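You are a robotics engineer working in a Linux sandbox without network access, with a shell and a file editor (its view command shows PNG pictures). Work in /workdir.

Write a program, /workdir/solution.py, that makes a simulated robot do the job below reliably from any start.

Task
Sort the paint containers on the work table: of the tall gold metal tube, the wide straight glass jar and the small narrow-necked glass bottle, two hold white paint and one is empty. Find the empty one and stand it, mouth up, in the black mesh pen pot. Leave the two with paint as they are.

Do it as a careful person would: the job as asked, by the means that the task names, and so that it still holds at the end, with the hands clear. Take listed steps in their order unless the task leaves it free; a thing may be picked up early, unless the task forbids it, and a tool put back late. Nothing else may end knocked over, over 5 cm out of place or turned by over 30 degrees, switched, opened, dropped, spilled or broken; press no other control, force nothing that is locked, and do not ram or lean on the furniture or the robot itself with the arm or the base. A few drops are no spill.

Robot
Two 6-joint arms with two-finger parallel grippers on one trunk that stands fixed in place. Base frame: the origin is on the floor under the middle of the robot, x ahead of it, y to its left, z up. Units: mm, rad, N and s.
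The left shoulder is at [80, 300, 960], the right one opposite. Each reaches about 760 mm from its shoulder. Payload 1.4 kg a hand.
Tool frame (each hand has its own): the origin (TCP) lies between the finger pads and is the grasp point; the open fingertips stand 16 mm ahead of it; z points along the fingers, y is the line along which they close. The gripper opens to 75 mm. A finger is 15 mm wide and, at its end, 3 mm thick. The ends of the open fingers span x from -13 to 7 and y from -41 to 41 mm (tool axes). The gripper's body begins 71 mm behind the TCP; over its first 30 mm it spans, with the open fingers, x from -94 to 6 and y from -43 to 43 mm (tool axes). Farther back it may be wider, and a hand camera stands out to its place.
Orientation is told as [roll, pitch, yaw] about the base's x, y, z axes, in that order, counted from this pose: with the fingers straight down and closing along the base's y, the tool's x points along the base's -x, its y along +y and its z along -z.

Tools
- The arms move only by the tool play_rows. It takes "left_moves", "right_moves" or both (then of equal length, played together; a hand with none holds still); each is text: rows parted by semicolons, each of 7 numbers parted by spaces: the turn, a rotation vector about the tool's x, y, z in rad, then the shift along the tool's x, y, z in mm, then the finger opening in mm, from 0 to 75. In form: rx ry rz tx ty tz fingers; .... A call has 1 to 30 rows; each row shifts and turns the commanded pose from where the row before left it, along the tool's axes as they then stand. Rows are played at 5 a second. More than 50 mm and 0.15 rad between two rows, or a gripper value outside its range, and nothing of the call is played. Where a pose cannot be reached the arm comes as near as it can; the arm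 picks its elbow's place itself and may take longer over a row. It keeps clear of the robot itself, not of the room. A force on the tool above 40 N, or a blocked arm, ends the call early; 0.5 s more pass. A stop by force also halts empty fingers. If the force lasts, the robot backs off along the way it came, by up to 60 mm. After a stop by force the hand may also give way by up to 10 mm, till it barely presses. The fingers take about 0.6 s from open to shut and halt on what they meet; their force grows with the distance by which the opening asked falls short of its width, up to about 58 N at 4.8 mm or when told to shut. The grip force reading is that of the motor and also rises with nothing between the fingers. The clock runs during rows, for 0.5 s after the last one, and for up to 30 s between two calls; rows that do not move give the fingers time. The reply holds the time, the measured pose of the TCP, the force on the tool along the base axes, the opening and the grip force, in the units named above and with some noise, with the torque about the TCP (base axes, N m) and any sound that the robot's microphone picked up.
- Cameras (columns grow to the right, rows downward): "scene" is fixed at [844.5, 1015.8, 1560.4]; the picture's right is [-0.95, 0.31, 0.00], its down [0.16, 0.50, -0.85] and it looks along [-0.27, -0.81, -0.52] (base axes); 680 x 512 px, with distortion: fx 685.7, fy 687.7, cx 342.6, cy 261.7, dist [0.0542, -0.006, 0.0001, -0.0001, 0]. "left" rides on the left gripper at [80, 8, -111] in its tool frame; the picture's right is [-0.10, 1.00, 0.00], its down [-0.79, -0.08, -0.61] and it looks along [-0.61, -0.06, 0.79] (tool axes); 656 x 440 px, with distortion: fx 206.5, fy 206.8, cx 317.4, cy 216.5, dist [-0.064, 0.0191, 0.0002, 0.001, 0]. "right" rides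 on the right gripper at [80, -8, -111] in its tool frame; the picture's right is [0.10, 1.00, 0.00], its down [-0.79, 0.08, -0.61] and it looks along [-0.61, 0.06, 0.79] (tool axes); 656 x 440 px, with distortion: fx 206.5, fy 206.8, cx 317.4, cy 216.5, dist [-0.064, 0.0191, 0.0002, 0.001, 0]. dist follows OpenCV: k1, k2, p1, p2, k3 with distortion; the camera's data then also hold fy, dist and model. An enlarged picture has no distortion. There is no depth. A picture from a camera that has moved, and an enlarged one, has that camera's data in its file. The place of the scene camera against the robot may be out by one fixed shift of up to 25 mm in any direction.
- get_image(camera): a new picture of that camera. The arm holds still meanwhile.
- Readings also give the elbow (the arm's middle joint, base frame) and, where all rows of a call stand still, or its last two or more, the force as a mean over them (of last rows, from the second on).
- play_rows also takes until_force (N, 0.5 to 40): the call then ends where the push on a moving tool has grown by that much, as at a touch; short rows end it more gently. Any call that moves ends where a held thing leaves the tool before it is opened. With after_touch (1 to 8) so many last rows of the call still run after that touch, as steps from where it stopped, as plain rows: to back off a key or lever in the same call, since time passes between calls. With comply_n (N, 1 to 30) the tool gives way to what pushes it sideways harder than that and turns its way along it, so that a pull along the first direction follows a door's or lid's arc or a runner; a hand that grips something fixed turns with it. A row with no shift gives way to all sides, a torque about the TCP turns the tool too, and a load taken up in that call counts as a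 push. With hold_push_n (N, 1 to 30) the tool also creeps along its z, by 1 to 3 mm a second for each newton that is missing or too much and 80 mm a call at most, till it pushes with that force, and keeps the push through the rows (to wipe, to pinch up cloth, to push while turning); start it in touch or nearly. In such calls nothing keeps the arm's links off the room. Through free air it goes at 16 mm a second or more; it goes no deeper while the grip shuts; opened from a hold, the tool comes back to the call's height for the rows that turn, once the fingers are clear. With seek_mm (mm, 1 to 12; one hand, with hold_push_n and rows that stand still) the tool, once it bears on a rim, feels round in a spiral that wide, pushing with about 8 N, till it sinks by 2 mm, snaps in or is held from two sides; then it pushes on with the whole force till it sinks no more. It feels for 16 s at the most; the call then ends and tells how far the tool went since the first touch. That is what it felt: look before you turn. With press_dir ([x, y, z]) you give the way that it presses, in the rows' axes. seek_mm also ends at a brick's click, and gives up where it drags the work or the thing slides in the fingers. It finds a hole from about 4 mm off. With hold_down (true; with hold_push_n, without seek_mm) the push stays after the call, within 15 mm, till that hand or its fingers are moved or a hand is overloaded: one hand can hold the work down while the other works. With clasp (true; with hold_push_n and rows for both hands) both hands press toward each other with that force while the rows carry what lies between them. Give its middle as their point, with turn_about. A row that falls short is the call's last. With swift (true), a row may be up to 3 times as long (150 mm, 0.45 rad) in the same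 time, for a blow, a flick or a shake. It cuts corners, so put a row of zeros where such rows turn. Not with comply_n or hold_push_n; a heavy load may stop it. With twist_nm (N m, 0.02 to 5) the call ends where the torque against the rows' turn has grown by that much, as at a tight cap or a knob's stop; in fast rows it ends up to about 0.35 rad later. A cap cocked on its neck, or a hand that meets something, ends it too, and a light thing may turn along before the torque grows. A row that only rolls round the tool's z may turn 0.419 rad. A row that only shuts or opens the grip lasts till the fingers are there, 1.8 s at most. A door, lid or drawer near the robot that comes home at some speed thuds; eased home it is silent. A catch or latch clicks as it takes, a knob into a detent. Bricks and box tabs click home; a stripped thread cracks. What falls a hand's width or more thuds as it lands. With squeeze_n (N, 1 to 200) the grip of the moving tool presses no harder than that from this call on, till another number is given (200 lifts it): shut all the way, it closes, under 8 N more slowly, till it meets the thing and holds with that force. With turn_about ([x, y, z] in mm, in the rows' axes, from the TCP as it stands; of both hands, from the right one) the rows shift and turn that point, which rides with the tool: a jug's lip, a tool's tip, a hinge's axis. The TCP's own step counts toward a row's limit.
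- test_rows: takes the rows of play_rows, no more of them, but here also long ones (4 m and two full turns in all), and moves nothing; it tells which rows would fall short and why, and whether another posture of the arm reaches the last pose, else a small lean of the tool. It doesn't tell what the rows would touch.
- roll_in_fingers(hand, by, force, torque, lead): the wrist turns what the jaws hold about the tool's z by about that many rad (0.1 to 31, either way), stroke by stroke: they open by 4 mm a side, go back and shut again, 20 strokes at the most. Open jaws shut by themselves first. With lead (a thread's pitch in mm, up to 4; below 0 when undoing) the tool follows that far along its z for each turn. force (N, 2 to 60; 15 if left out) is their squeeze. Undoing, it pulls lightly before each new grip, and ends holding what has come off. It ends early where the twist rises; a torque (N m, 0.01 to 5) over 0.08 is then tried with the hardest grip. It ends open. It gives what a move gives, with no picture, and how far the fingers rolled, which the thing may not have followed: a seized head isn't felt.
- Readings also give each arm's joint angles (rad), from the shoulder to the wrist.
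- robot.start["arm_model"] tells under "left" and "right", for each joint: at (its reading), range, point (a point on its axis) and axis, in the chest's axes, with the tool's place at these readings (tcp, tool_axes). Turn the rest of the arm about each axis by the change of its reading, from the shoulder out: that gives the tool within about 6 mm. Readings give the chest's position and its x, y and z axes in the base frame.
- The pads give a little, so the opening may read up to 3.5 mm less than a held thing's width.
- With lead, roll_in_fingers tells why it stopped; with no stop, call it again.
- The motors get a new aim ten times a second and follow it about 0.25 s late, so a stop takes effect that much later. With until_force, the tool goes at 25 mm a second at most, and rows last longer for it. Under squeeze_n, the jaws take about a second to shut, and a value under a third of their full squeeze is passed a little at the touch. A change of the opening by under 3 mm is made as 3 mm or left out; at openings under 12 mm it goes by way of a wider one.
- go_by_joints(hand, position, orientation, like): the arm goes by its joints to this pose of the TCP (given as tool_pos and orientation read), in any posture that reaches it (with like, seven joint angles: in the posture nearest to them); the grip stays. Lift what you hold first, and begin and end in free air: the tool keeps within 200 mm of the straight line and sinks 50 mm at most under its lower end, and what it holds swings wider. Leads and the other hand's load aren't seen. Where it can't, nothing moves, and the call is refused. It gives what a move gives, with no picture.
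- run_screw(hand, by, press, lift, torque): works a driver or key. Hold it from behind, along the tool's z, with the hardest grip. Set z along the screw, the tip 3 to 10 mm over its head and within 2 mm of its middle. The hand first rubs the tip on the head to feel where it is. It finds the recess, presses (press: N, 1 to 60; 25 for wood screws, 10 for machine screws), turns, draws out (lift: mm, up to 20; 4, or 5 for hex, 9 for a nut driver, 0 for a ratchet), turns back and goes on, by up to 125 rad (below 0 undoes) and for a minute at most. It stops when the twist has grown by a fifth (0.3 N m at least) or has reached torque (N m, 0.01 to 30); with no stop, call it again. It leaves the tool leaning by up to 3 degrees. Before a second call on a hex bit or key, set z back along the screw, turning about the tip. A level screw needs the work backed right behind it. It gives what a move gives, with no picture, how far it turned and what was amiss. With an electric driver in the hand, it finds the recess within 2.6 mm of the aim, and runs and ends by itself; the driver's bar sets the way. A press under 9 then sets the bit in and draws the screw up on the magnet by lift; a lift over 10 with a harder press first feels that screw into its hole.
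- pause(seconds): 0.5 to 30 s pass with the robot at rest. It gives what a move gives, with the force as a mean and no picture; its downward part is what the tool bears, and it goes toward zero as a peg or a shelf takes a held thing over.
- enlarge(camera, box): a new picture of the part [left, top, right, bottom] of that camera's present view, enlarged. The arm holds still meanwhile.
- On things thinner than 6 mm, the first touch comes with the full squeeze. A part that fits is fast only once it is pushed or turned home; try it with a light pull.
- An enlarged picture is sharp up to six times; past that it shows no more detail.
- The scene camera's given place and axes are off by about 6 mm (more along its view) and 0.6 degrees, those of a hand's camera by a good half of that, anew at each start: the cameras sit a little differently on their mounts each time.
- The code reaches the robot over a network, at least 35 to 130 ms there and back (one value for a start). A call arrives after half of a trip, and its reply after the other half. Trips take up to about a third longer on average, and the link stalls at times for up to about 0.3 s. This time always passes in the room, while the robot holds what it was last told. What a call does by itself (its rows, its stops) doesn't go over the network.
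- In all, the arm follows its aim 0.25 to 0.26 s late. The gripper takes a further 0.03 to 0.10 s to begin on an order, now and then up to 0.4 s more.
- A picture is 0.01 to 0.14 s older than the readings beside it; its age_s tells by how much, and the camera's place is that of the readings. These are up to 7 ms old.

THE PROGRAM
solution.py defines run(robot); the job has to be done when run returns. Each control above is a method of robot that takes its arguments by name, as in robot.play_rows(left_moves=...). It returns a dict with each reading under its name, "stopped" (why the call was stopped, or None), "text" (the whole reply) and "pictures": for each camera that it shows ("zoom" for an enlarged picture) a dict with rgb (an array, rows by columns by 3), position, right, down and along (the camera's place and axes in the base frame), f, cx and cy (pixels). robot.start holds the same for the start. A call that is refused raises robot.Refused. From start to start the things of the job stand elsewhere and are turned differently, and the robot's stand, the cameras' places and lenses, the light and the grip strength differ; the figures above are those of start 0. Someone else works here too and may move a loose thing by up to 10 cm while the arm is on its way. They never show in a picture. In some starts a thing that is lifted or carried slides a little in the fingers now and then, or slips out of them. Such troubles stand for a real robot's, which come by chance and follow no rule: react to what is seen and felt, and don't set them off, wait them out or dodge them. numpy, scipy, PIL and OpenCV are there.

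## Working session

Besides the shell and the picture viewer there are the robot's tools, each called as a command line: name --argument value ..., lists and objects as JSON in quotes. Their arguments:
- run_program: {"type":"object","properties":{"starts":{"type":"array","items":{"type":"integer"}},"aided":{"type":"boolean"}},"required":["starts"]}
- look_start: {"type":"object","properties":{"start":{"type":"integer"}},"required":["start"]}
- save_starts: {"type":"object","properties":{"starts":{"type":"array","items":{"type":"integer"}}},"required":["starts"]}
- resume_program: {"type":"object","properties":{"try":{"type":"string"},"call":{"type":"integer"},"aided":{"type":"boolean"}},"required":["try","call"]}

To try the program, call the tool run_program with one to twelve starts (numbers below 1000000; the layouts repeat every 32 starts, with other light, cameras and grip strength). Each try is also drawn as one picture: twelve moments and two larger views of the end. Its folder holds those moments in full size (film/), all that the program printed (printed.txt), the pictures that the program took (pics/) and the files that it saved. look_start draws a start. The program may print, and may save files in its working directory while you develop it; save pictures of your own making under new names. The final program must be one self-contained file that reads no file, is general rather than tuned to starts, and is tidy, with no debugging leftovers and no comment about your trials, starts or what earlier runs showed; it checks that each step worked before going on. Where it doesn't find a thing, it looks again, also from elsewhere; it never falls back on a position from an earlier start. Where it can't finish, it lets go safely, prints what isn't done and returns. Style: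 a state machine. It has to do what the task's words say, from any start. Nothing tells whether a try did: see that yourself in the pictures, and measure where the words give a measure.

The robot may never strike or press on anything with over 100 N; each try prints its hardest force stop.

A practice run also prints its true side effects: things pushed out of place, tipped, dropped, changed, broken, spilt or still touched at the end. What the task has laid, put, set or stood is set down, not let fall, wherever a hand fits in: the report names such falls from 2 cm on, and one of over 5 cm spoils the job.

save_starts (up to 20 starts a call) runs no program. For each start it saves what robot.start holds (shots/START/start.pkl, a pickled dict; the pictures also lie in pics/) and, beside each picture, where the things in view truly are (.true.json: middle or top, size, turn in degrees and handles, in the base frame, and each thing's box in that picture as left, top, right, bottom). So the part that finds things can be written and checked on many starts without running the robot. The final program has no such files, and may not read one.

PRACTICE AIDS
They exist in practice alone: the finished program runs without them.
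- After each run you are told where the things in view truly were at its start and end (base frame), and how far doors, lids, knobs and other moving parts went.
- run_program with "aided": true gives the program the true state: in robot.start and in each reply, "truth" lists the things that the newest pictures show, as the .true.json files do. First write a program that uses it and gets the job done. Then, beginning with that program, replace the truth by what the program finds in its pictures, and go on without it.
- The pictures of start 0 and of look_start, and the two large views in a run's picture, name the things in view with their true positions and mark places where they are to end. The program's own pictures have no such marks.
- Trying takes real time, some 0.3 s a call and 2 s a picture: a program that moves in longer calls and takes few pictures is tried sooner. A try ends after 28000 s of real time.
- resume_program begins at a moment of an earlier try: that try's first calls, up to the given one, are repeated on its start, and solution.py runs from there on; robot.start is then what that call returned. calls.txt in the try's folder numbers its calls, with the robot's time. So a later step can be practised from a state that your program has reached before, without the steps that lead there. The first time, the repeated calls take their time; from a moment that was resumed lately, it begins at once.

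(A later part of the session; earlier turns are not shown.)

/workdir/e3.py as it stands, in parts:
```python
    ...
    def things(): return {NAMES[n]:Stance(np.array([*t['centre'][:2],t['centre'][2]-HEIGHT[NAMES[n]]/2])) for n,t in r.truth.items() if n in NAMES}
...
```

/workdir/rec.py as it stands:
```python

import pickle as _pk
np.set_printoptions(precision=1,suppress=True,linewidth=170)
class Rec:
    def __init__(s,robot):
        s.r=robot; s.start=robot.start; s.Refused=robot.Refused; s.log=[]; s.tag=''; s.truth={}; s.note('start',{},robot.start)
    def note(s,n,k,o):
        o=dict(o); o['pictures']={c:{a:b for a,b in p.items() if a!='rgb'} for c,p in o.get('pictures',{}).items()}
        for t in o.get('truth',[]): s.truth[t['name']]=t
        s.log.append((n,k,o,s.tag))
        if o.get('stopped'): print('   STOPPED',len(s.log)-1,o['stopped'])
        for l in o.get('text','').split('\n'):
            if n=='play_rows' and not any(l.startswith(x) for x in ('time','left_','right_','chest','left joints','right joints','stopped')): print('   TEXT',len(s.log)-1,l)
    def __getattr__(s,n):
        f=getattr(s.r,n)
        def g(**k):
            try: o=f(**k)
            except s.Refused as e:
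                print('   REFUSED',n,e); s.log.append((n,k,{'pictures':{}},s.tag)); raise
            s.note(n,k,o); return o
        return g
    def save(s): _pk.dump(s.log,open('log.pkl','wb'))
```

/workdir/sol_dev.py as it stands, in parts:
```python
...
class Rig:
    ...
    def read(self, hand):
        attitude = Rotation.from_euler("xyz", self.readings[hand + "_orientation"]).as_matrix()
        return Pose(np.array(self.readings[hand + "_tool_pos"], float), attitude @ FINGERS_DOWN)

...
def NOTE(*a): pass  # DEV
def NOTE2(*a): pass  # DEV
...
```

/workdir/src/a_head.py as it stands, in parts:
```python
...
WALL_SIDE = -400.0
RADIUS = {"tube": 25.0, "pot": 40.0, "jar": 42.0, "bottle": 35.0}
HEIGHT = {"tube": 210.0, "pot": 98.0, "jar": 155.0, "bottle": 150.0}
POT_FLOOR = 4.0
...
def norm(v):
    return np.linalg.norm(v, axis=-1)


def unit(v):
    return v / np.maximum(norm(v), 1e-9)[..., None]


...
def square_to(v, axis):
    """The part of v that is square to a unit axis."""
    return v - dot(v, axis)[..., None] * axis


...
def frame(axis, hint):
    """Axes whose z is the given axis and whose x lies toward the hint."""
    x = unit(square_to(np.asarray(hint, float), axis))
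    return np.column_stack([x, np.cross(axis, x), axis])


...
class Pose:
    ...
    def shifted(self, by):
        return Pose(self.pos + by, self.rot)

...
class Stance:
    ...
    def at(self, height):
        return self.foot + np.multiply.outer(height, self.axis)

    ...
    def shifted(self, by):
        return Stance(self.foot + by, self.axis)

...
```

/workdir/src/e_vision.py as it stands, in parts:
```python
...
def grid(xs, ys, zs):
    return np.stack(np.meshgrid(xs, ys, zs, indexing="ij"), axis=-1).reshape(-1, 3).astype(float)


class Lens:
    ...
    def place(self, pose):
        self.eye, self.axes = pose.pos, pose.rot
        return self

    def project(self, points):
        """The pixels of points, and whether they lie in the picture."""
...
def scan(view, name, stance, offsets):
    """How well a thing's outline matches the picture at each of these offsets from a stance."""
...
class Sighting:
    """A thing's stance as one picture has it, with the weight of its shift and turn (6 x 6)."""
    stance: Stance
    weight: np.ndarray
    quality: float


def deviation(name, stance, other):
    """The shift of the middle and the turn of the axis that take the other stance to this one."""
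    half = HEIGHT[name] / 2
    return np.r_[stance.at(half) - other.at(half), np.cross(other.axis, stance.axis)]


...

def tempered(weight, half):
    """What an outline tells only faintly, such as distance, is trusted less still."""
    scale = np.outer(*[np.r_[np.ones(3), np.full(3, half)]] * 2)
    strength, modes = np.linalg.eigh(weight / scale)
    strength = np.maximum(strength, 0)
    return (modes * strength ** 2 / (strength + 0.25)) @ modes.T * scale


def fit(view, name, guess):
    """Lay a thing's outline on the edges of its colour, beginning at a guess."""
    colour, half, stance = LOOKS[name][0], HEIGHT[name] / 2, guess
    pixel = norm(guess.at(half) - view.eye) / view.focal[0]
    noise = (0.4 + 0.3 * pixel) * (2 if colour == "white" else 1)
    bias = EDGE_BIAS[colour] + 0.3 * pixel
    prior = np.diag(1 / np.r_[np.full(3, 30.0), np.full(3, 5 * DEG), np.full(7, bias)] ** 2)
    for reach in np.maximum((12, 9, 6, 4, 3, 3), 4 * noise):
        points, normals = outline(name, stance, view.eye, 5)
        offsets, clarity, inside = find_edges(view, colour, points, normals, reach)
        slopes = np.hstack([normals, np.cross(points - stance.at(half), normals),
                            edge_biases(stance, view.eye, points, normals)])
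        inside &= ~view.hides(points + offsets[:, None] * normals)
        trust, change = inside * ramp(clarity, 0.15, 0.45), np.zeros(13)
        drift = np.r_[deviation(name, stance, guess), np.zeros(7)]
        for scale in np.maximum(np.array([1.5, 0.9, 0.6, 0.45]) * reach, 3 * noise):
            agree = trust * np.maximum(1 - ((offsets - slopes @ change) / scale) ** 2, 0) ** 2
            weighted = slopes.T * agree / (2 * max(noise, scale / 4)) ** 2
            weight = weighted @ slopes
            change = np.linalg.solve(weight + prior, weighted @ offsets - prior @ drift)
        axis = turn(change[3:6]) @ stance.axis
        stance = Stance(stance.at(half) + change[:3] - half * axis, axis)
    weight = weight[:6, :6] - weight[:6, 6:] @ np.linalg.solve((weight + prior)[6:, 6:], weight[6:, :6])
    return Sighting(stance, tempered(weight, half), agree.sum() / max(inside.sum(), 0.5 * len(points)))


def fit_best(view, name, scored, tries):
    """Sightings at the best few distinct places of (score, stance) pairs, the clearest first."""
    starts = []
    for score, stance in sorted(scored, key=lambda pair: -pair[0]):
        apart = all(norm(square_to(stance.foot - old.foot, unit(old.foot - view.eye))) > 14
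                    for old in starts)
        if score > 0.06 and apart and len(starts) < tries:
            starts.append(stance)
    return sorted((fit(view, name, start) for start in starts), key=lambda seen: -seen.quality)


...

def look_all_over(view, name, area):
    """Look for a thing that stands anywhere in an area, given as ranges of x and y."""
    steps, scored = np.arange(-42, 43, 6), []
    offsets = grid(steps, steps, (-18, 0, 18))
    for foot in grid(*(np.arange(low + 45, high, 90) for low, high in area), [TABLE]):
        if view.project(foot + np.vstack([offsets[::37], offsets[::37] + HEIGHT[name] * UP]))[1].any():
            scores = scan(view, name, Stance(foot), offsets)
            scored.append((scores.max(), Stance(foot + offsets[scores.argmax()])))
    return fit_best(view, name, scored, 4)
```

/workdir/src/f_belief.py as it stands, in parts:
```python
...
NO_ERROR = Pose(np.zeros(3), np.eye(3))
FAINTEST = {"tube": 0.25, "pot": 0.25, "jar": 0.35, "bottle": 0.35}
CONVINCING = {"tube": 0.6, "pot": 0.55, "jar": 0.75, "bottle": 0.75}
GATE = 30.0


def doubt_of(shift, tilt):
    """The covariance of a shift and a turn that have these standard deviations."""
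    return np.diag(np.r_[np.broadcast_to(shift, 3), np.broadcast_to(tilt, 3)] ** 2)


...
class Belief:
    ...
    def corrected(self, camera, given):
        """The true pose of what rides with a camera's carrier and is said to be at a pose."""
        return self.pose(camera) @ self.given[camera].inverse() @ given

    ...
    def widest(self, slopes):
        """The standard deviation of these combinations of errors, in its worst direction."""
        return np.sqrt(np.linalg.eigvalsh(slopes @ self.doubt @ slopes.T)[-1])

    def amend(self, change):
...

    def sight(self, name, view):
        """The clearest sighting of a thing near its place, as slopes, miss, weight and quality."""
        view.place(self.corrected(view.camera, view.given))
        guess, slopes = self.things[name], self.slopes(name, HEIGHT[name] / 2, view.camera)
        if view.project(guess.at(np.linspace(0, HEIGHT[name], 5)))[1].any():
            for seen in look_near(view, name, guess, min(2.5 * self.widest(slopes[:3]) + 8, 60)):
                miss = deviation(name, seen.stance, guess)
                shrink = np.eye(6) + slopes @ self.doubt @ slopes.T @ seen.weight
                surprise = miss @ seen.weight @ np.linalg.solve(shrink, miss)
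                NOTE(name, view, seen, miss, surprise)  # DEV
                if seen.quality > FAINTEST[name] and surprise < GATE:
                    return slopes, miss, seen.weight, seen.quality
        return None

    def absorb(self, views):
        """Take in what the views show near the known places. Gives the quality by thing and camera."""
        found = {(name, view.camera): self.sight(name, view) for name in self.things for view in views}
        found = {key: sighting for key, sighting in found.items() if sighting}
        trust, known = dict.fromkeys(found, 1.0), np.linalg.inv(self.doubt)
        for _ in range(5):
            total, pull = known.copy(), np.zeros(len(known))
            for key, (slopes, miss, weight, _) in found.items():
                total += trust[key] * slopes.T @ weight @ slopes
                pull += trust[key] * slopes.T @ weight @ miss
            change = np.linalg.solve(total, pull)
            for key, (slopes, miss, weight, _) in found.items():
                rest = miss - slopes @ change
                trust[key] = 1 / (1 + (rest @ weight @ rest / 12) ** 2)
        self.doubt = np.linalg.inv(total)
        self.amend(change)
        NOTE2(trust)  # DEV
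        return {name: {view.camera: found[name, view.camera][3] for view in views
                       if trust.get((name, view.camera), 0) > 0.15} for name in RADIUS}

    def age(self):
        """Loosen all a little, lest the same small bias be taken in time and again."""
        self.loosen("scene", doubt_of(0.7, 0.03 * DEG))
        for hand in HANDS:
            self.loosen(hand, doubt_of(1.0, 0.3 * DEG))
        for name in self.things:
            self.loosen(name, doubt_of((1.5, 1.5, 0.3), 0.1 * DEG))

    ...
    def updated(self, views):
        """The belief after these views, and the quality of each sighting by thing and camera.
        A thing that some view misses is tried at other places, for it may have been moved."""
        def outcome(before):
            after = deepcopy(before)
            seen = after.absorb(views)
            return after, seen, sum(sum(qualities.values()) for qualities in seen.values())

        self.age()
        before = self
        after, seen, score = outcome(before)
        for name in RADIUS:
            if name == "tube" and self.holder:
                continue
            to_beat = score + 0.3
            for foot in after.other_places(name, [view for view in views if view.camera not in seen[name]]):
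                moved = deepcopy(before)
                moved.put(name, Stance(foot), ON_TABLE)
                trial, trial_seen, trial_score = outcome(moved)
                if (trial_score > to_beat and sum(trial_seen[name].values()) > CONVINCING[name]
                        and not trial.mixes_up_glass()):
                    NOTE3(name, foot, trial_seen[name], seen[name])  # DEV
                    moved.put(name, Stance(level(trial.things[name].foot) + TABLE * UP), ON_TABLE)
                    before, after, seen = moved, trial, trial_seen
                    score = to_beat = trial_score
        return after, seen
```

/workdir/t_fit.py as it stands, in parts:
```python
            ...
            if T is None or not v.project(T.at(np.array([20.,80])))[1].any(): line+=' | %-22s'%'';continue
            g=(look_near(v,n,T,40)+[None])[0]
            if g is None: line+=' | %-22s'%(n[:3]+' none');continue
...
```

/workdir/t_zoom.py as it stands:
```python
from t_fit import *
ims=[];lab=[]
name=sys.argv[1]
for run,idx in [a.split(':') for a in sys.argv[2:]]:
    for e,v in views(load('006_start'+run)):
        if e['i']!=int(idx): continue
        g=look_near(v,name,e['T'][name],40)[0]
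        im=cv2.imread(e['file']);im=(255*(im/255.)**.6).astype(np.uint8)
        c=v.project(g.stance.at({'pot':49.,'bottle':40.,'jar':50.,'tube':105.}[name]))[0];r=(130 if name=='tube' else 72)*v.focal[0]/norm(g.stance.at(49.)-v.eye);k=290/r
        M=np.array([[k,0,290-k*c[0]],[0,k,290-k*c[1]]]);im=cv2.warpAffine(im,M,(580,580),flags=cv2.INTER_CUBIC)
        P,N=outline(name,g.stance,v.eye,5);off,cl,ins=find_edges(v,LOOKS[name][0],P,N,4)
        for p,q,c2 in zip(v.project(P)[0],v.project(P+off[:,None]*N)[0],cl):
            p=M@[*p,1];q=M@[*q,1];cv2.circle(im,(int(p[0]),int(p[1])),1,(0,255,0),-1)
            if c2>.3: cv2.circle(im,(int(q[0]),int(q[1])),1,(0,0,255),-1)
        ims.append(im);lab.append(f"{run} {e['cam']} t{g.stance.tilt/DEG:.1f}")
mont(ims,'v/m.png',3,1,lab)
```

View /workdir/v/m1.png

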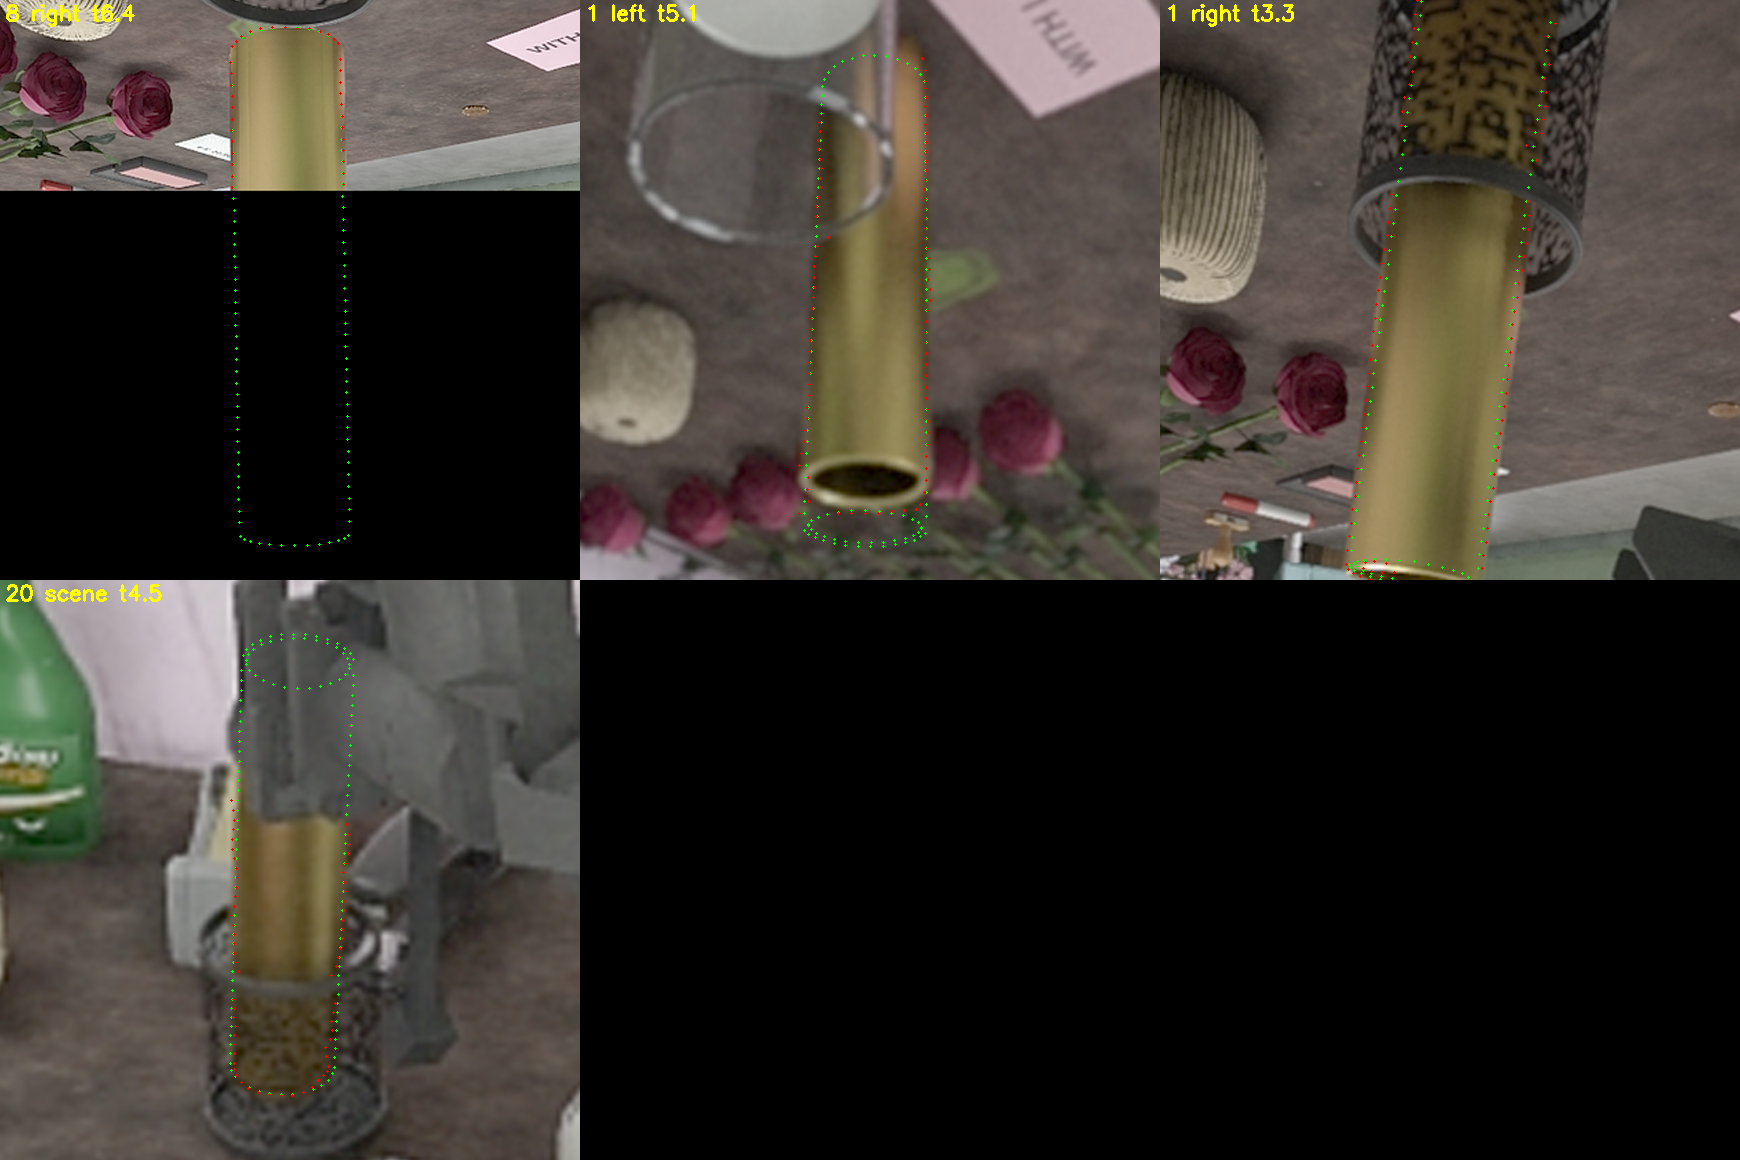

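View /workdir/v/m2.png

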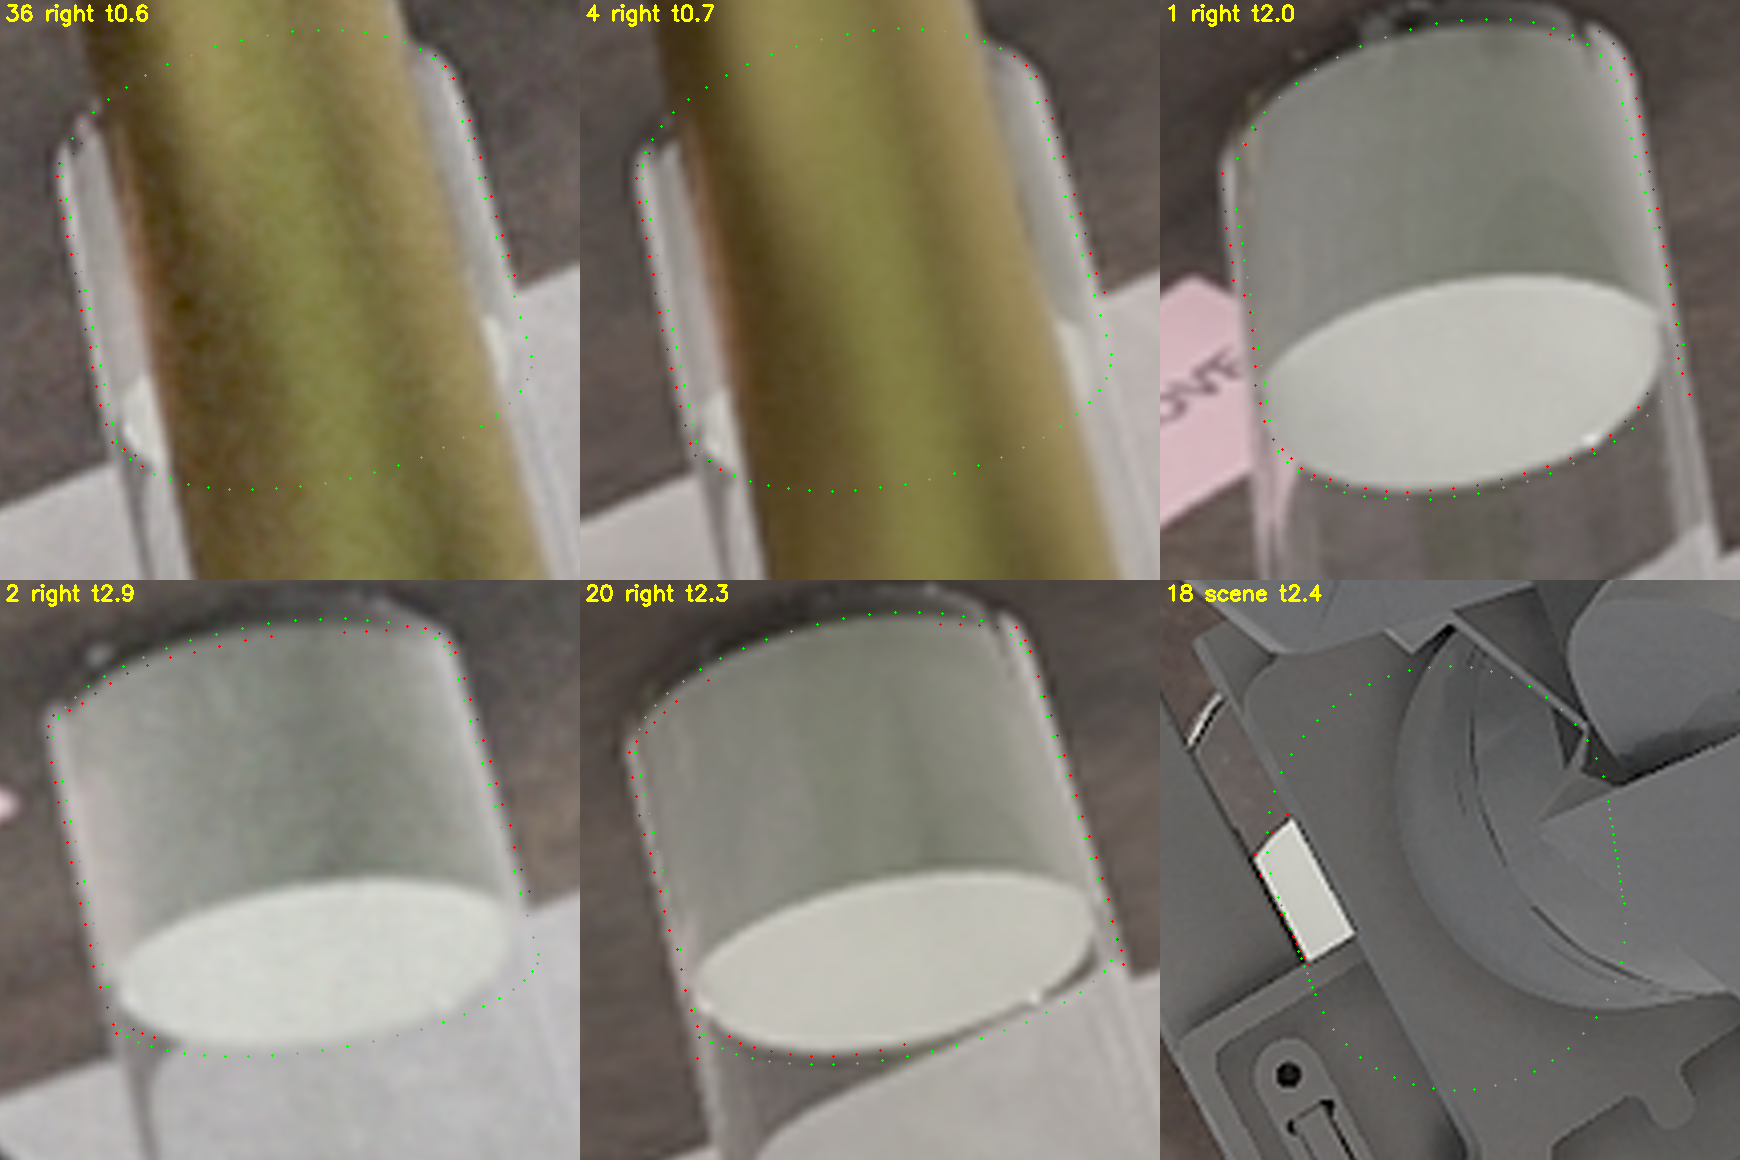

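```bash
cd /workdir; python - <<'E'
s=open('src/e_vision.py').read()
s=s.replace('''    """A thing's stance as one picture has it, with the weight of its shift and turn (6 x 6)."""
    stance: Stance
    weight: np.ndarray
''','''    """A thing's stance as one picture has it. The gauge (6 x 6) turns a deviation from it into
    independent errors in standard deviations; the quality is the share of the outline found."""
    stance: Stance
    gauge: np.ndarray
''')
a=s.index('def tempered');b=s.index('def fit(view')
s=s[:a]+'''def gauge_of(weight, half):
    """The root of a weight. What an outline tells only faintly, such as distance, counts less still."""
    scale = np.r_[np.ones(3), np.full(3, half)]
    strength, modes = np.linalg.eigh(weight / np.outer(scale, scale))
    strength = np.maximum(strength, 0)
    return (modes * strength / np.sqrt(strength + 0.25)).T * scale


'''+s[b:]
s=s.replace("tempered(weight, half)","gauge_of(weight, half)")
a=s.index('def fit_best');b=s.index('def look_all_over')
s=s[:a]+'''def best_places(view, scored, count):
    """Of (score, stance) pairs, the best few stances that lie apart in the picture."""
    places = []
    for score, stance in sorted(scored, key=lambda pair: -pair[0]):
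        apart = all(norm(square_to(stance.foot - old.foot, unit(old.foot - view.eye))) > 14
                    for old in places)
        if score > 0.06 and apart and len(places) < count:
            places.append(stance)
    return places


def look_near(view, name, guess, spread):
    """Sightings of a thing within some mm of where it should be."""
    ray = unit(guess.at(HEIGHT[name] / 2) - view.eye)
    steps = 4 * np.arange(-(spread // 4), spread // 4 + 1)
    offsets = grid(steps, steps, (-spread / 2, 0, spread / 2)) @ frame(ray, guess.axis).T
    scores = scan(view, name, guess, offsets)
    places = best_places(view, [(scores[i], guess.shifted(offsets[i])) for i in np.argsort(-scores)[:40]], 2)
    if places and name == "tube":
        # The near and the far rim of its mouth are easily taken for each other.
        places += [guess] + [places[0].shifted(slide * guess.axis) for slide in (-14, 14)]
    return [fit(view, name, place) for place in places]


'''+s[b:]
s=s.replace("    return fit_best(view, name, scored, 4)","    return [fit(view, name, place) for place in best_places(view, scored, 4)]")
open('src/e_vision.py','w').write(s)

s=open('src/f_belief.py').read()
a=s.index('    def sight(self');b=s.index('    def age(self')
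s=s[:a]+'''    def sight(self, name, view):
        """The best sighting of a thing near its place, as gauged slopes, gauged miss and quality."""
        view.place(self.corrected(view.camera, view.given))
        guess, slopes = self.things[name], self.slopes(name, HEIGHT[name] / 2, view.camera)
        if not view.project(guess.at(np.linspace(0, HEIGHT[name], 5)))[1].any():
            return None
        options = []
        for seen in look_near(view, name, guess, min(2.5 * self.widest(slopes[:3]) + 8, 60)):
            rows, miss = seen.gauge @ slopes, seen.gauge @ deviation(name, seen.stance, guess)
            surprise = miss @ np.linalg.solve(np.eye(6) + rows @ self.doubt @ rows.T, miss)
            NOTE(name, view, seen, miss, surprise)  # DEV
            if seen.quality > FAINTEST[name] and surprise < GATE:
                options.append((seen.quality - 0.006 * surprise, (rows, miss, seen.quality)))
        return max(options, key=lambda option: option[0])[1] if options else None

    def absorb(self, views):
        """Take in what the views show near the known places. Gives the quality by thing and camera."""
        seen = {name: {} for name in RADIUS}
        found = [(name, view.camera, *sighting) for name in self.things for view in views
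                 if (sighting := self.sight(name, view))]
        if not found:
            return seen
        names, cameras, rows, miss, qualities = zip(*found)
        rows, miss = np.vstack(rows), np.hstack(miss)
        trust, known = np.ones(len(miss)), np.linalg.inv(self.doubt)
        for _ in range(6):
            self.doubt = np.linalg.inv(known + rows.T * trust @ rows)
            change = self.doubt @ rows.T @ (trust * miss)
            left_over = (miss - rows @ change) ** 2
            trust = 1 / (1 + (left_over / 7) ** 2)
        self.amend(change)
        NOTE2({(n, c): 1 / (1 + (x / 12) ** 2) for n, c, x in zip(names, cameras, left_over.reshape(-1, 6).sum(axis=1))})  # DEV
        for name, camera, quality, misfit in zip(names, cameras, qualities, left_over.reshape(-1, 6)):
            if misfit.sum() < GATE:
                seen[name][camera] = quality
        return seen

'''+s[b:]
s=s.replace('''CONVINCING = {"tube": 0.6, "pot": 0.55, "jar": 0.75, "bottle": 0.75}
GATE = 30.0
''','''CONVINCING = 0.33
GATE = 36.0
''').replace('"pot": 0.25, "jar"','"pot": 0.22, "jar"')
s=s.replace('''def doubt_of(''','''def evidence(name, qualities):
    return sum(quality - FAINTEST[name] for quality in qualities.values())


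def doubt_of(''')
s=s.replace("sum(sum(qualities.values()) for qualities in seen.values())","sum(evidence(*item) for item in seen.items())").replace("to_beat = score + 0.3","to_beat = score + 0.2").replace("sum(trial_seen[name].values()) > CONVINCING[name]","evidence(name, trial_seen[name]) > CONVINCING")
open('src/f_belief.py','w').write(s)
s=open('src/a_head.py').read()
s=s.replace('''RADIUS = {"tube": 25.0, "pot": 40.0, "jar": 42.0, "bottle": 35.0}
HEIGHT = {"tube": 210.0, "pot": 98.0, "jar": 155.0, "bottle": 150.0}''','''RADIUS = {"tube": 25.0, "bottle": 35.0, "jar": 42.0, "pot": 40.0}
HEIGHT = {"tube": 210.0, "bottle": 150.0, "jar": 155.0, "pot": 98.0}''')
open('src/a_head.py','w').write(s)
E
sed -i 's/g=(look_near(v,n,T,40)+\[None\])\[0\]/g=max(look_near(v,n,T,40),key=lambda s:s.quality,default=None)/' t_fit.py
sed -i "s/g=look_near(v,name,e\['T'\]\[name\],40)\[0\]/g=max(look_near(v,name,e['T'][name],40),key=lambda s:s.quality)/" t_zoom.py
python t_rep.py hover,down70 006_start1 006_start4 006_start8 006_start18 006_start20 006_start27 006_start36 005_start0 005_start23 005_start7 2>&1 | grep -E 'look|hover|down70|Err|line' | cut -c1-190
```

```text
1 look     | j s5l8r7    -3   5 | b s6l9r7    -3   3 | t s9l6r5    -3   2 z -0 t0.4/0 | p s7l5r7    -2   2 4.5s
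1 hover    | j s8r6       2  -2 | b s4r4       1  -2 | t l8s8r7     1  -3 z  1 t6.4/6 | p s6r7       1  -3 REL  0.8 -0.5 sd 2.0 0.3s
1 down70   | j s7r6       2  -2 | b s3r5      -0  -1 | t l8s8r8     3  -2 z  4 t5.8/6 | p s6r6       1  -3 REL  2.5  0.7 sd 1.7 0.3s
4 look     | j s8l8r4    -2   3 | b s7l9r8    -2   2 | t s8l9r7    -2   1 z  0 t0.2/0 | p s7l4r6    -2   2 3.8s
4 hover    | j s4r4       0  -2 | b s7r8      -1   1 | t l7s7r8    -1  -1 z  0 t1.4/1 | p s6r6      -1  -0 REL -0.5 -0.8 sd 1.6 0.3s
4 down70   | j r3        -0  -2 | b s8r8      -1   1 | t l7s6r8    -1  -0 z -0 t0.7/1 | p s5r5      -1  -0 REL -0.2  0.1 sd 1.5 0.4s
8 look     | j s6l9r9     1  -1 | b s8l9r9     1  -3 | t s5l9r4     2  -2 z -0 t0.2/0 | p s5l4r6     4  -4 4.2s ps w0.04 pl w0.05
8 hover    | j s8r6       3  -2 | b s3r3      13 131 | t l7s7r8     3  -4 z  3 t7.0/6 | p s5r7       4  -4 REL -1.1  0.1 sd 1.8 0.3s br w0.40
8 down70   | j s6r6       3  -2 | b s6r4      13 131 | t l7s7r8     2  -7 z  2 t5.7/5 | p s5r6       4  -5 REL -1.6 -2.1 sd 1.6 0.3s
18 look     | j l8r9       4   2 | b l8r9       1   2 | t s5l6r4     3  -1 z -0 t0.2/0 | p s3l6r7     4  -0 4.1s
18 hover    | j r7         1   2 | b s8r6       2   1 | t l8s8r8     2   1 z -1 t10.0/10 | p s5r8       2  -0 REL -0.6  1.5 sd 1.3 0.3s
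18 down70   | j r7         1   0 | b s4r6       1   1 | t l7s5r8    -1   1 z 15 t9.0/9 | p s6r6       2  -0 REL -2.7  1.5 sd 1.1 0.4s
20 look     | j s9l8r7     0   1 | b s9l9r9     1  -3 | t s7l6       2  -3 z -0 t0.3/0 | p s4l5r7     3  -5 4.7s ps w0.48
20 hover    | j s5r7       1  -2 | b s9r5       2  -4 | t l8s8r8     3  -4 z -0 t10.3/10 | p s5r7       3  -5 REL -0.6  1.2 sd 1.2 0.3s
20 down70   | j s4r8       2  -5 | b s8r6       1  -3 | t l8s8r8     3  -2 z  0 t8.6/8 | p s4r6       3  -3 REL -0.2  0.7 sd 1.1 0.5s
27 look     | j s7l8r8     9   6 | b l9r8       5   2 | t s6l7r6    13   3 z -0 t0.2/0 | p l7r6       9   2 4.1s ps w0.02 pr w0.00
27 hover    | j r5        -3   6 | b s7r8      -5   2 | t l7s6r8    -4   1 z  2 t4.9/5 | p s6r7      -3   2 REL -0.8 -0.8 sd 3.1 0.3s
27 down70   | j s4r5      -4   5 | b s6r8      -5   2 | t l7s6r9    -4   0 z  1 t5.0/6 | p s6r5      -4   1 REL -0.3 -0.7 sd 2.8 0.3s
36 look     | j l8r4       3   3 | b l9r8      -0  -2 | t l9r7       1  -2 z  0 t0.2/0 | p l3r5       3  -3 3.8s
36 hover    | j s8r3      -1   4 | b r8        -3  -3 | t l9r8       0  -1 z -1 t3.2/3 | p r5        -1  -5 REL  1.6  4.0 sd 8.5 0.9s
36 down70   | j s7r3      -1   2 | b r8        -6  -5 | t l9r8      10  10 z 10 t1.4/3 | p r5        -6 -11 REL 15.3 20.9 sd 8.0 0.5s
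0 look     | j s8l6r4     1   1 | b s8l9r9    -0  -6 | t s7l7       3  -1 z  0 t0.1/0 | p s3l7r7     1  -2 4.2s pr w0.01
0 hover    | j r5         6   1 | b s7         2  -3 | t l8s9r8     5  -1 z -1 t5.6/5 | p s5r6       6  -1 REL -0.9 -0.1 sd 1.6 0.3s
0 down70   | j            6   1 | b s8         2  -3 | t l8s8r8     4  -3 z  2 t6.5/5 | p s6r6       5  -3 REL -0.9  0.3 sd 1.7 0.3s tr w0.13
23 look     | j s6l6r4    -8   1 | b s8l9r8    -3  -1 | t s9l8r7    -2  -2 z  0 t0.2/0 | p s7l3r5    -1  -1 4.0s
23 hover    | j           -7  -4 | b s5        -5  -6 | t l6s8r9    -1  -4 z -1 t7.2/6 | p s5r6       1  -4 REL -1.6  0.2 sd 2.3 0.7s
23 down70   | j           -7  -4 | b s8        -5  -3 | t l6s8r8    -3  -5 z -0 t4.9/5 | p s6r6      -1  -5 REL -2.3 -0.3 sd 2.1 1.1s
7 look     | j s8l7r3    -4  -1 | b s9l9r9     0  -9 | t s7l9r9    -2  -7 z  0 t0.3/0 | p s6l5r6     1  -4 4.4s tr w0.00 bs w0.26 jr w0.40 ps w0.00 pl w0.03
7 hover    | j           -4  -3 | b l8        -0  -9 | t r7s8l8     1  -5 z  1 t8.0/8 | p s4l5       0  -4 REL  0.6 -0.7 sd 1.1 0.3s
7 down70   | j           -4  -3 | b l9        -0  -7 | t r7s8l8    -1  -4 z  2 t6.7/7 | p s5l5      -2  -3 REL  1.2 -0.7 sd 1.0 0.3s tl w0.11
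```

```bash
cd /workdir && ls -la . src && cat mk.sh && wc -l src/*.py && cat src/a_head.py src/b_body.py
```

```text
.:
total 252
drwxr-xr-x  8 agent agent  4096 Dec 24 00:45 .
drwxr-xr-x 22 root  root   4096 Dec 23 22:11 ..
-rw-r--r--  1 agent agent  1296 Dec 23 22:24 an1.py
-rw-r--r--  1 agent agent  1336 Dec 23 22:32 an2.py
-rw-r--r--  1 agent agent   558 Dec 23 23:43 an3.py
-rw-r--r--  1 agent agent  1331 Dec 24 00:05 an4.py
-rw-r--r--  1 agent agent  1284 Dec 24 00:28 data.py
-rw-r--r--  1 agent agent   640 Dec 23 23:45 dev.py
-rw-r--r--  1 agent agent  1541 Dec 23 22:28 e1.py
-rw-r--r--  1 agent agent  1847 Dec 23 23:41 e2.py
-rw-r--r--  1 agent agent  4506 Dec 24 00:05 e3.py
-rw-r--r--  1 agent agent  1334 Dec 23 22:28 explib.py
-rwxr-xr-x  1 agent agent   244 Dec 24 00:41 mk.sh
-rw-r--r--  1 agent agent   753 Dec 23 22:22 mont.py
drwxr-xr-x  2 agent agent  4096 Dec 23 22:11 pics
-rw-r--r--  1 agent agent  1106 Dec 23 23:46 rec.py
drwxr-xr-x 17 agent agent  4096 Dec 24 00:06 runs
drwxr-xr-x 42 agent agent  4096 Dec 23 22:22 shots
-rw-r--r--  1 agent agent  1005 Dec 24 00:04 showlog.py
-rw-r--r--  1 agent agent 60542 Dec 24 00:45 sol_dev.py
-rw-r--r--  1 agent agent 62681 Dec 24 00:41 solution.py
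drwxr-xr-x  2 agent agent  4096 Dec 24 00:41 src
drwxr-xr-x  3 agent agent  4096 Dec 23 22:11 start0
-rw-r--r--  1 agent agent  1856 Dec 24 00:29 t_cal.py
-rw-r--r--  1 agent agent   566 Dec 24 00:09 t_det.py
-rw-r--r--  1 agent agent  1584 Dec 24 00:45 t_fit.py
-rw-r--r--  1 agent agent  1262 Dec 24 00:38 t_plan.py
-rw-r--r--  1 agent agent  2864 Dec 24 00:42 t_rep.py
-rw-r--r--  1 agent agent   808 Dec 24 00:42 t_res.py
-rw-r--r--  1 agent agent  1048 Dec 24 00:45 t_zoom.py
-rw-r--r--  1 agent agent   678 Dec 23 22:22 tab.py
-rw-r--r--  1 agent agent  1914 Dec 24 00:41 trace.py
drwxr-xr-x  2 agent agent  4096 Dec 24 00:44 v

src:
total 84
drwxr-xr-x 2 agent agent  4096 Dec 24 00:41 .
drwxr-xr-x 8 agent agent  4096 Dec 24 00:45 ..
-rw-r--r-- 1 agent agent  3279 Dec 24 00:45 a_head.py
-rw-r--r-- 1 agent agent  5614 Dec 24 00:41 b_body.py
-rw-r--r-- 1 agent agent  7982 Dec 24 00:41 c_plan.py
-rw-r--r-- 1 agent agent 13264 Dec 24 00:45 e_vision.py
-rw-r--r-- 1 agent agent  9463 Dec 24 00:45 f_belief.py
-rw-r--r-- 1 agent agent  4675 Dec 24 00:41 g_rig.py
-rw-r--r-- 1 agent agent 16105 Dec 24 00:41 h_job.py
-rw-r--r-- 1 agent agent   160 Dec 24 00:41 z_dev.py
#!/bin/bash
cd /workdir
if [ "$1" = final ]; then cat src/[a-y]*.py | grep -v '# DEV$' > solution.py
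else cat src/*.py rec.py trace.py > solution.py; fi
python -c "import ast;ast.parse(open('/workdir/solution.py').read())" && wc -l solution.py
  120 src/a_head.py
  120 src/b_body.py
  181 src/c_plan.py
  251 src/e_vision.py
  197 src/f_belief.py
   94 src/g_rig.py
  371 src/h_job.py
    6 src/z_dev.py
 1340 total
"""Stand the empty paint container in the black mesh pen pot.

Lengths are in mm and angles in rad, in the robot's base frame.
"""
from collections import Counter
from contextlib import suppress
from copy import deepcopy
from dataclasses import dataclass, field
from enum import Enum
from itertools import product

import cv2
import numpy as np
from scipy.linalg import block_diag
from scipy.spatial.transform import Rotation

HANDS = ("left", "right")
UP = np.array([0.0, 0.0, 1.0])
DEG = np.pi / 180

# The workplace and the things of the job.
TABLE = 760.0
CLUTTER_SIDE, CLUTTER_TOP = -120.0, TABLE + 65  # low office things lie to the right of this
WALL_SIDE = -400.0
RADIUS = {"tube": 25.0, "bottle": 35.0, "jar": 42.0, "pot": 40.0}
HEIGHT = {"tube": 210.0, "bottle": 150.0, "jar": 155.0, "pot": 98.0}
POT_FLOOR = 4.0


# ---------------------------------------------------------------- geometry

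def norm(v):
    return np.linalg.norm(v, axis=-1)


def unit(v):
    return v / np.maximum(norm(v), 1e-9)[..., None]


def dot(a, b):
    return np.sum(a * b, axis=-1)


def level(v):
    """The horizontal part of a vector."""
    return v * (1 - UP)


def square_to(v, axis):
    """The part of v that is square to a unit axis."""
    return v - dot(v, axis)[..., None] * axis


def turn(rotvec):
    return Rotation.from_rotvec(rotvec).as_matrix()


def turn_between(start, end):
    """The rotation vector, in base axes, that takes one attitude to another."""
    return Rotation.from_matrix(end @ start.T).as_rotvec()


def frame(axis, hint):
    """Axes whose z is the given axis and whose x lies toward the hint."""
    x = unit(square_to(np.asarray(hint, float), axis))
    return np.column_stack([x, np.cross(axis, x), axis])


def limited(v, most):
    return v * min(1.0, most / max(norm(v), 1e-9))


@dataclass
class Pose:
    pos: np.ndarray
    rot: np.ndarray

    def __matmul__(self, other):
        return Pose(self.pos + self.rot @ other.pos, self.rot @ other.rot)

    def inverse(self):
        return Pose(-self.rot.T @ self.pos, self.rot.T)

    def shifted(self, by):
        return Pose(self.pos + by, self.rot)

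    def toward(self, other, share):
        return Pose(self.pos + share * (other.pos - self.pos),
                    turn(share * turn_between(self.rot, other.rot)) @ self.rot)


@dataclass
class Stance:
    """How a round thing stands: the middle of its foot, and its axis toward the mouth."""
    foot: np.ndarray
    axis: np.ndarray = field(default_factory=UP.copy)

    def at(self, height):
        return self.foot + np.multiply.outer(height, self.axis)

    def moved(self, pose):
        return Stance(pose.pos + pose.rot @ self.foot, pose.rot @ self.axis)

    def shifted(self, by):
        return Stance(self.foot + by, self.axis)

    @property
    def tilt(self):
        return np.arccos(np.clip(self.axis[2], -1, 1))


def sweep(poses, step, angle_step):
    """Poses at even steps along straight legs through the given ones, without the first."""
    out = []
    for a, b in zip(poses, poses[1:]):
        size = max(norm(b.pos - a.pos) / step, norm(turn_between(a.rot, b.rot)) / angle_step)
        count = max(1, int(np.ceil(size)))
        out += [a.toward(b, (i + 1) / count) for i in range(count)]
    return out


# ---------------------------------------------------------------- the robot's body

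ARM_BASE = {"left": np.array([60.0, 300.0, 960.0]), "right": np.array([60.0, -300.0, 960.0])}
SHOULDER_OUT, UPPER_ARM, FOREARM, WRIST_LINK, FOREARM_KINK = 20.0, 264.0, 252.3, 74.0, 0.24
WRIST_IN_TOOL = np.array([-44.0, 0.0, -166.3])
CAMERA_IN_TOOL = np.array([80.0, 0.0, -111.0])
FINGERS_DOWN = np.diag([-1.0, 1.0, -1.0])
OPEN = 75.0

# Balls (x, y, z, radius) in the tool frame that enclose the open fingers and the rest of the hand.
FINGER_BALLS = [(x, side * y, z, r) for side in (-1, 1) for x, y, z, r in
                [(-3, 40, 7, 10), (-9, 46, -14, 15), (-14, 53, -42, 20), (-45, 53, -52, 20),
                 (-72, 53, -62, 18), (-30, 49, -26, 14)]]
BODY_BALLS = [(-18, -22, -84, 25), (-14, 0, -84, 22), (-18, 22, -84, 25),
              (-70, -22, -84, 27), (-70, 22, -84, 27), (-44, 0, -122, 33),
              (-44, 0, -166, 36), (-108, 0, -166, 42),
              (8, 0, -118, 12), (32, 0, -118, 12), (56, 0, -118, 14), (85, 0, -118, 25)]
HAND_BALLS = np.array(FINGER_BALLS + BODY_BALLS, float)
ARM_SHARES = np.linspace(0, 1, 6)
BALL_RADII = np.r_[HAND_BALLS[:, 3], np.full(2 * len(ARM_SHARES), 45.0)]


def other_hand(hand):
    return HANDS[hand == HANDS[0]]


def posture(hand, poses):
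    """For each tool pose: the room left in reach and joints (mm), and the middles of the balls."""
    pos, rot = np.array([p.pos for p in poses]), np.array([p.rot for p in poses])
    wrist, ahead = pos + rot @ WRIST_IN_TOOL, rot[:, :, 2]
    out = unit(level(wrist - ARM_BASE[hand]))
    side = np.cross(UP, out)
    link = unit(square_to(ahead, side))
    shoulder, knuckle = ARM_BASE[hand] + SHOULDER_OUT * out, wrist - WRIST_LINK * link
    span = knuckle - shoulder
    length = norm(span)

    def slope(v):
        return np.arctan2(dot(v, out), v[:, 2])

    spread = (UPPER_ARM ** 2 + length ** 2 - FOREARM ** 2) / (2 * UPPER_ARM * length)
    lift = slope(span) - np.arccos(np.clip(spread, -1, 1))
    elbow = shoulder + UPPER_ARM * (np.sin(lift)[:, None] * out + np.cos(lift)[:, None] * UP)
    pitch = slope(link) - slope(knuckle - elbow) - FOREARM_KINK
    pitch = (pitch + np.pi) % (2 * np.pi) - np.pi
    yaw = np.arcsin(np.clip(dot(ahead, side), -1, 1))
    roll = np.arccos(np.clip(dot(np.cross(side, link), rot[:, :, 0]), -1, 1))
    joint_room = np.min([1.53 - abs(pitch), 1.35 - abs(yaw), 2.05 - roll, lift + 0.6], axis=0)
    room = np.min([UPPER_ARM + FOREARM - length, length - 170, 200 * joint_room], axis=0)
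    shares = ARM_SHARES[None, :, None]
    balls = np.concatenate([pos[:, None] + np.einsum("nij,kj->nki", rot, HAND_BALLS[:, :3]),
                            knuckle[:, None] + shares * (elbow - knuckle)[:, None],
                            elbow[:, None] + shares * (shoulder - elbow)[:, None]], axis=1)
    return room, balls


def balls_at(hand, poses):
    """The arm at these poses as rows of x, y, z, radius."""
    middles = posture(hand, poses)[1]
    return np.column_stack([middles.reshape(-1, 3), np.tile(BALL_RADII, len(poses))])


def pointing(heading, pitch):
    """Tool axes with the fingers toward a level heading and pitched down, closing level."""
    z = np.cos(pitch) * heading - np.sin(pitch) * UP
    return frame(z, -np.sin(pitch) * heading - np.cos(pitch) * UP)


def outward(hand, point, swing=0.0):
    """The level direction from an arm's base to a point, swung to the left by an angle."""
    return turn(swing * UP) @ unit(level(point - ARM_BASE[hand]))


def gap_to_corner(beside, above):
    """Distance to a solid, given how far beside it and above it points are."""
    outside = np.hypot(np.maximum(beside, 0), np.maximum(above, 0))
    return outside + np.minimum(np.maximum(beside, above), 0)


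def gap_to_thing(points, name, stance):
    """Distance from points to the cylinder that encloses a thing."""
    offset = points - stance.at(HEIGHT[name] / 2)
    return gap_to_corner(norm(square_to(offset, stance.axis)) - RADIUS[name],
                         abs(dot(offset, stance.axis)) - HEIGHT[name] / 2)


def gap_to_room(points):
    clutter = gap_to_corner(points[..., 1] - CLUTTER_SIDE, points[..., 2] - CLUTTER_TOP)
    return np.minimum(clutter, points[..., 1] - WALL_SIDE)


@dataclass
class Surroundings:
    """What an arm has to keep clear of: the room, the things of the job and the other arm."""
    things: dict
    balls: np.ndarray = field(default_factory=lambda: np.zeros((0, 4)))

    def without(self, *names):
        rest = {name: stance for name, stance in self.things.items() if name not in names}
        return Surroundings(rest, self.balls)

    def gap(self, points):
        gaps = [np.full(points.shape[:-1], 1000.0)]
        gaps += [gap_to_thing(points, name, stance) for name, stance in self.things.items()]
        if len(self.balls):
            apart = norm(points[..., None, :] - self.balls[:, :3]) - self.balls[:, 3]
            gaps.append(apart.min(axis=-1))
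        return np.min(gaps, axis=0)

    def margins(self, hand, poses, held=None):
        """For each pose: the room in reach, and the clearance of the arm and a held tube."""
        room, balls = posture(hand, poses)
        gaps = np.min([self.gap(balls), gap_to_room(balls), balls[..., 2] - TABLE], axis=0)
        clear = (gaps - BALL_RADII).min(axis=1)
        if held is not None:
            spine = np.array([held.moved(p).at(np.linspace(18, 190, 6)) for p in poses])
            gaps = np.minimum(self.gap(spine), gap_to_room(spine))
            clear = np.minimum(clear, gaps.min(axis=1) - RADIUS["tube"] - 2)
        return room, clear
```

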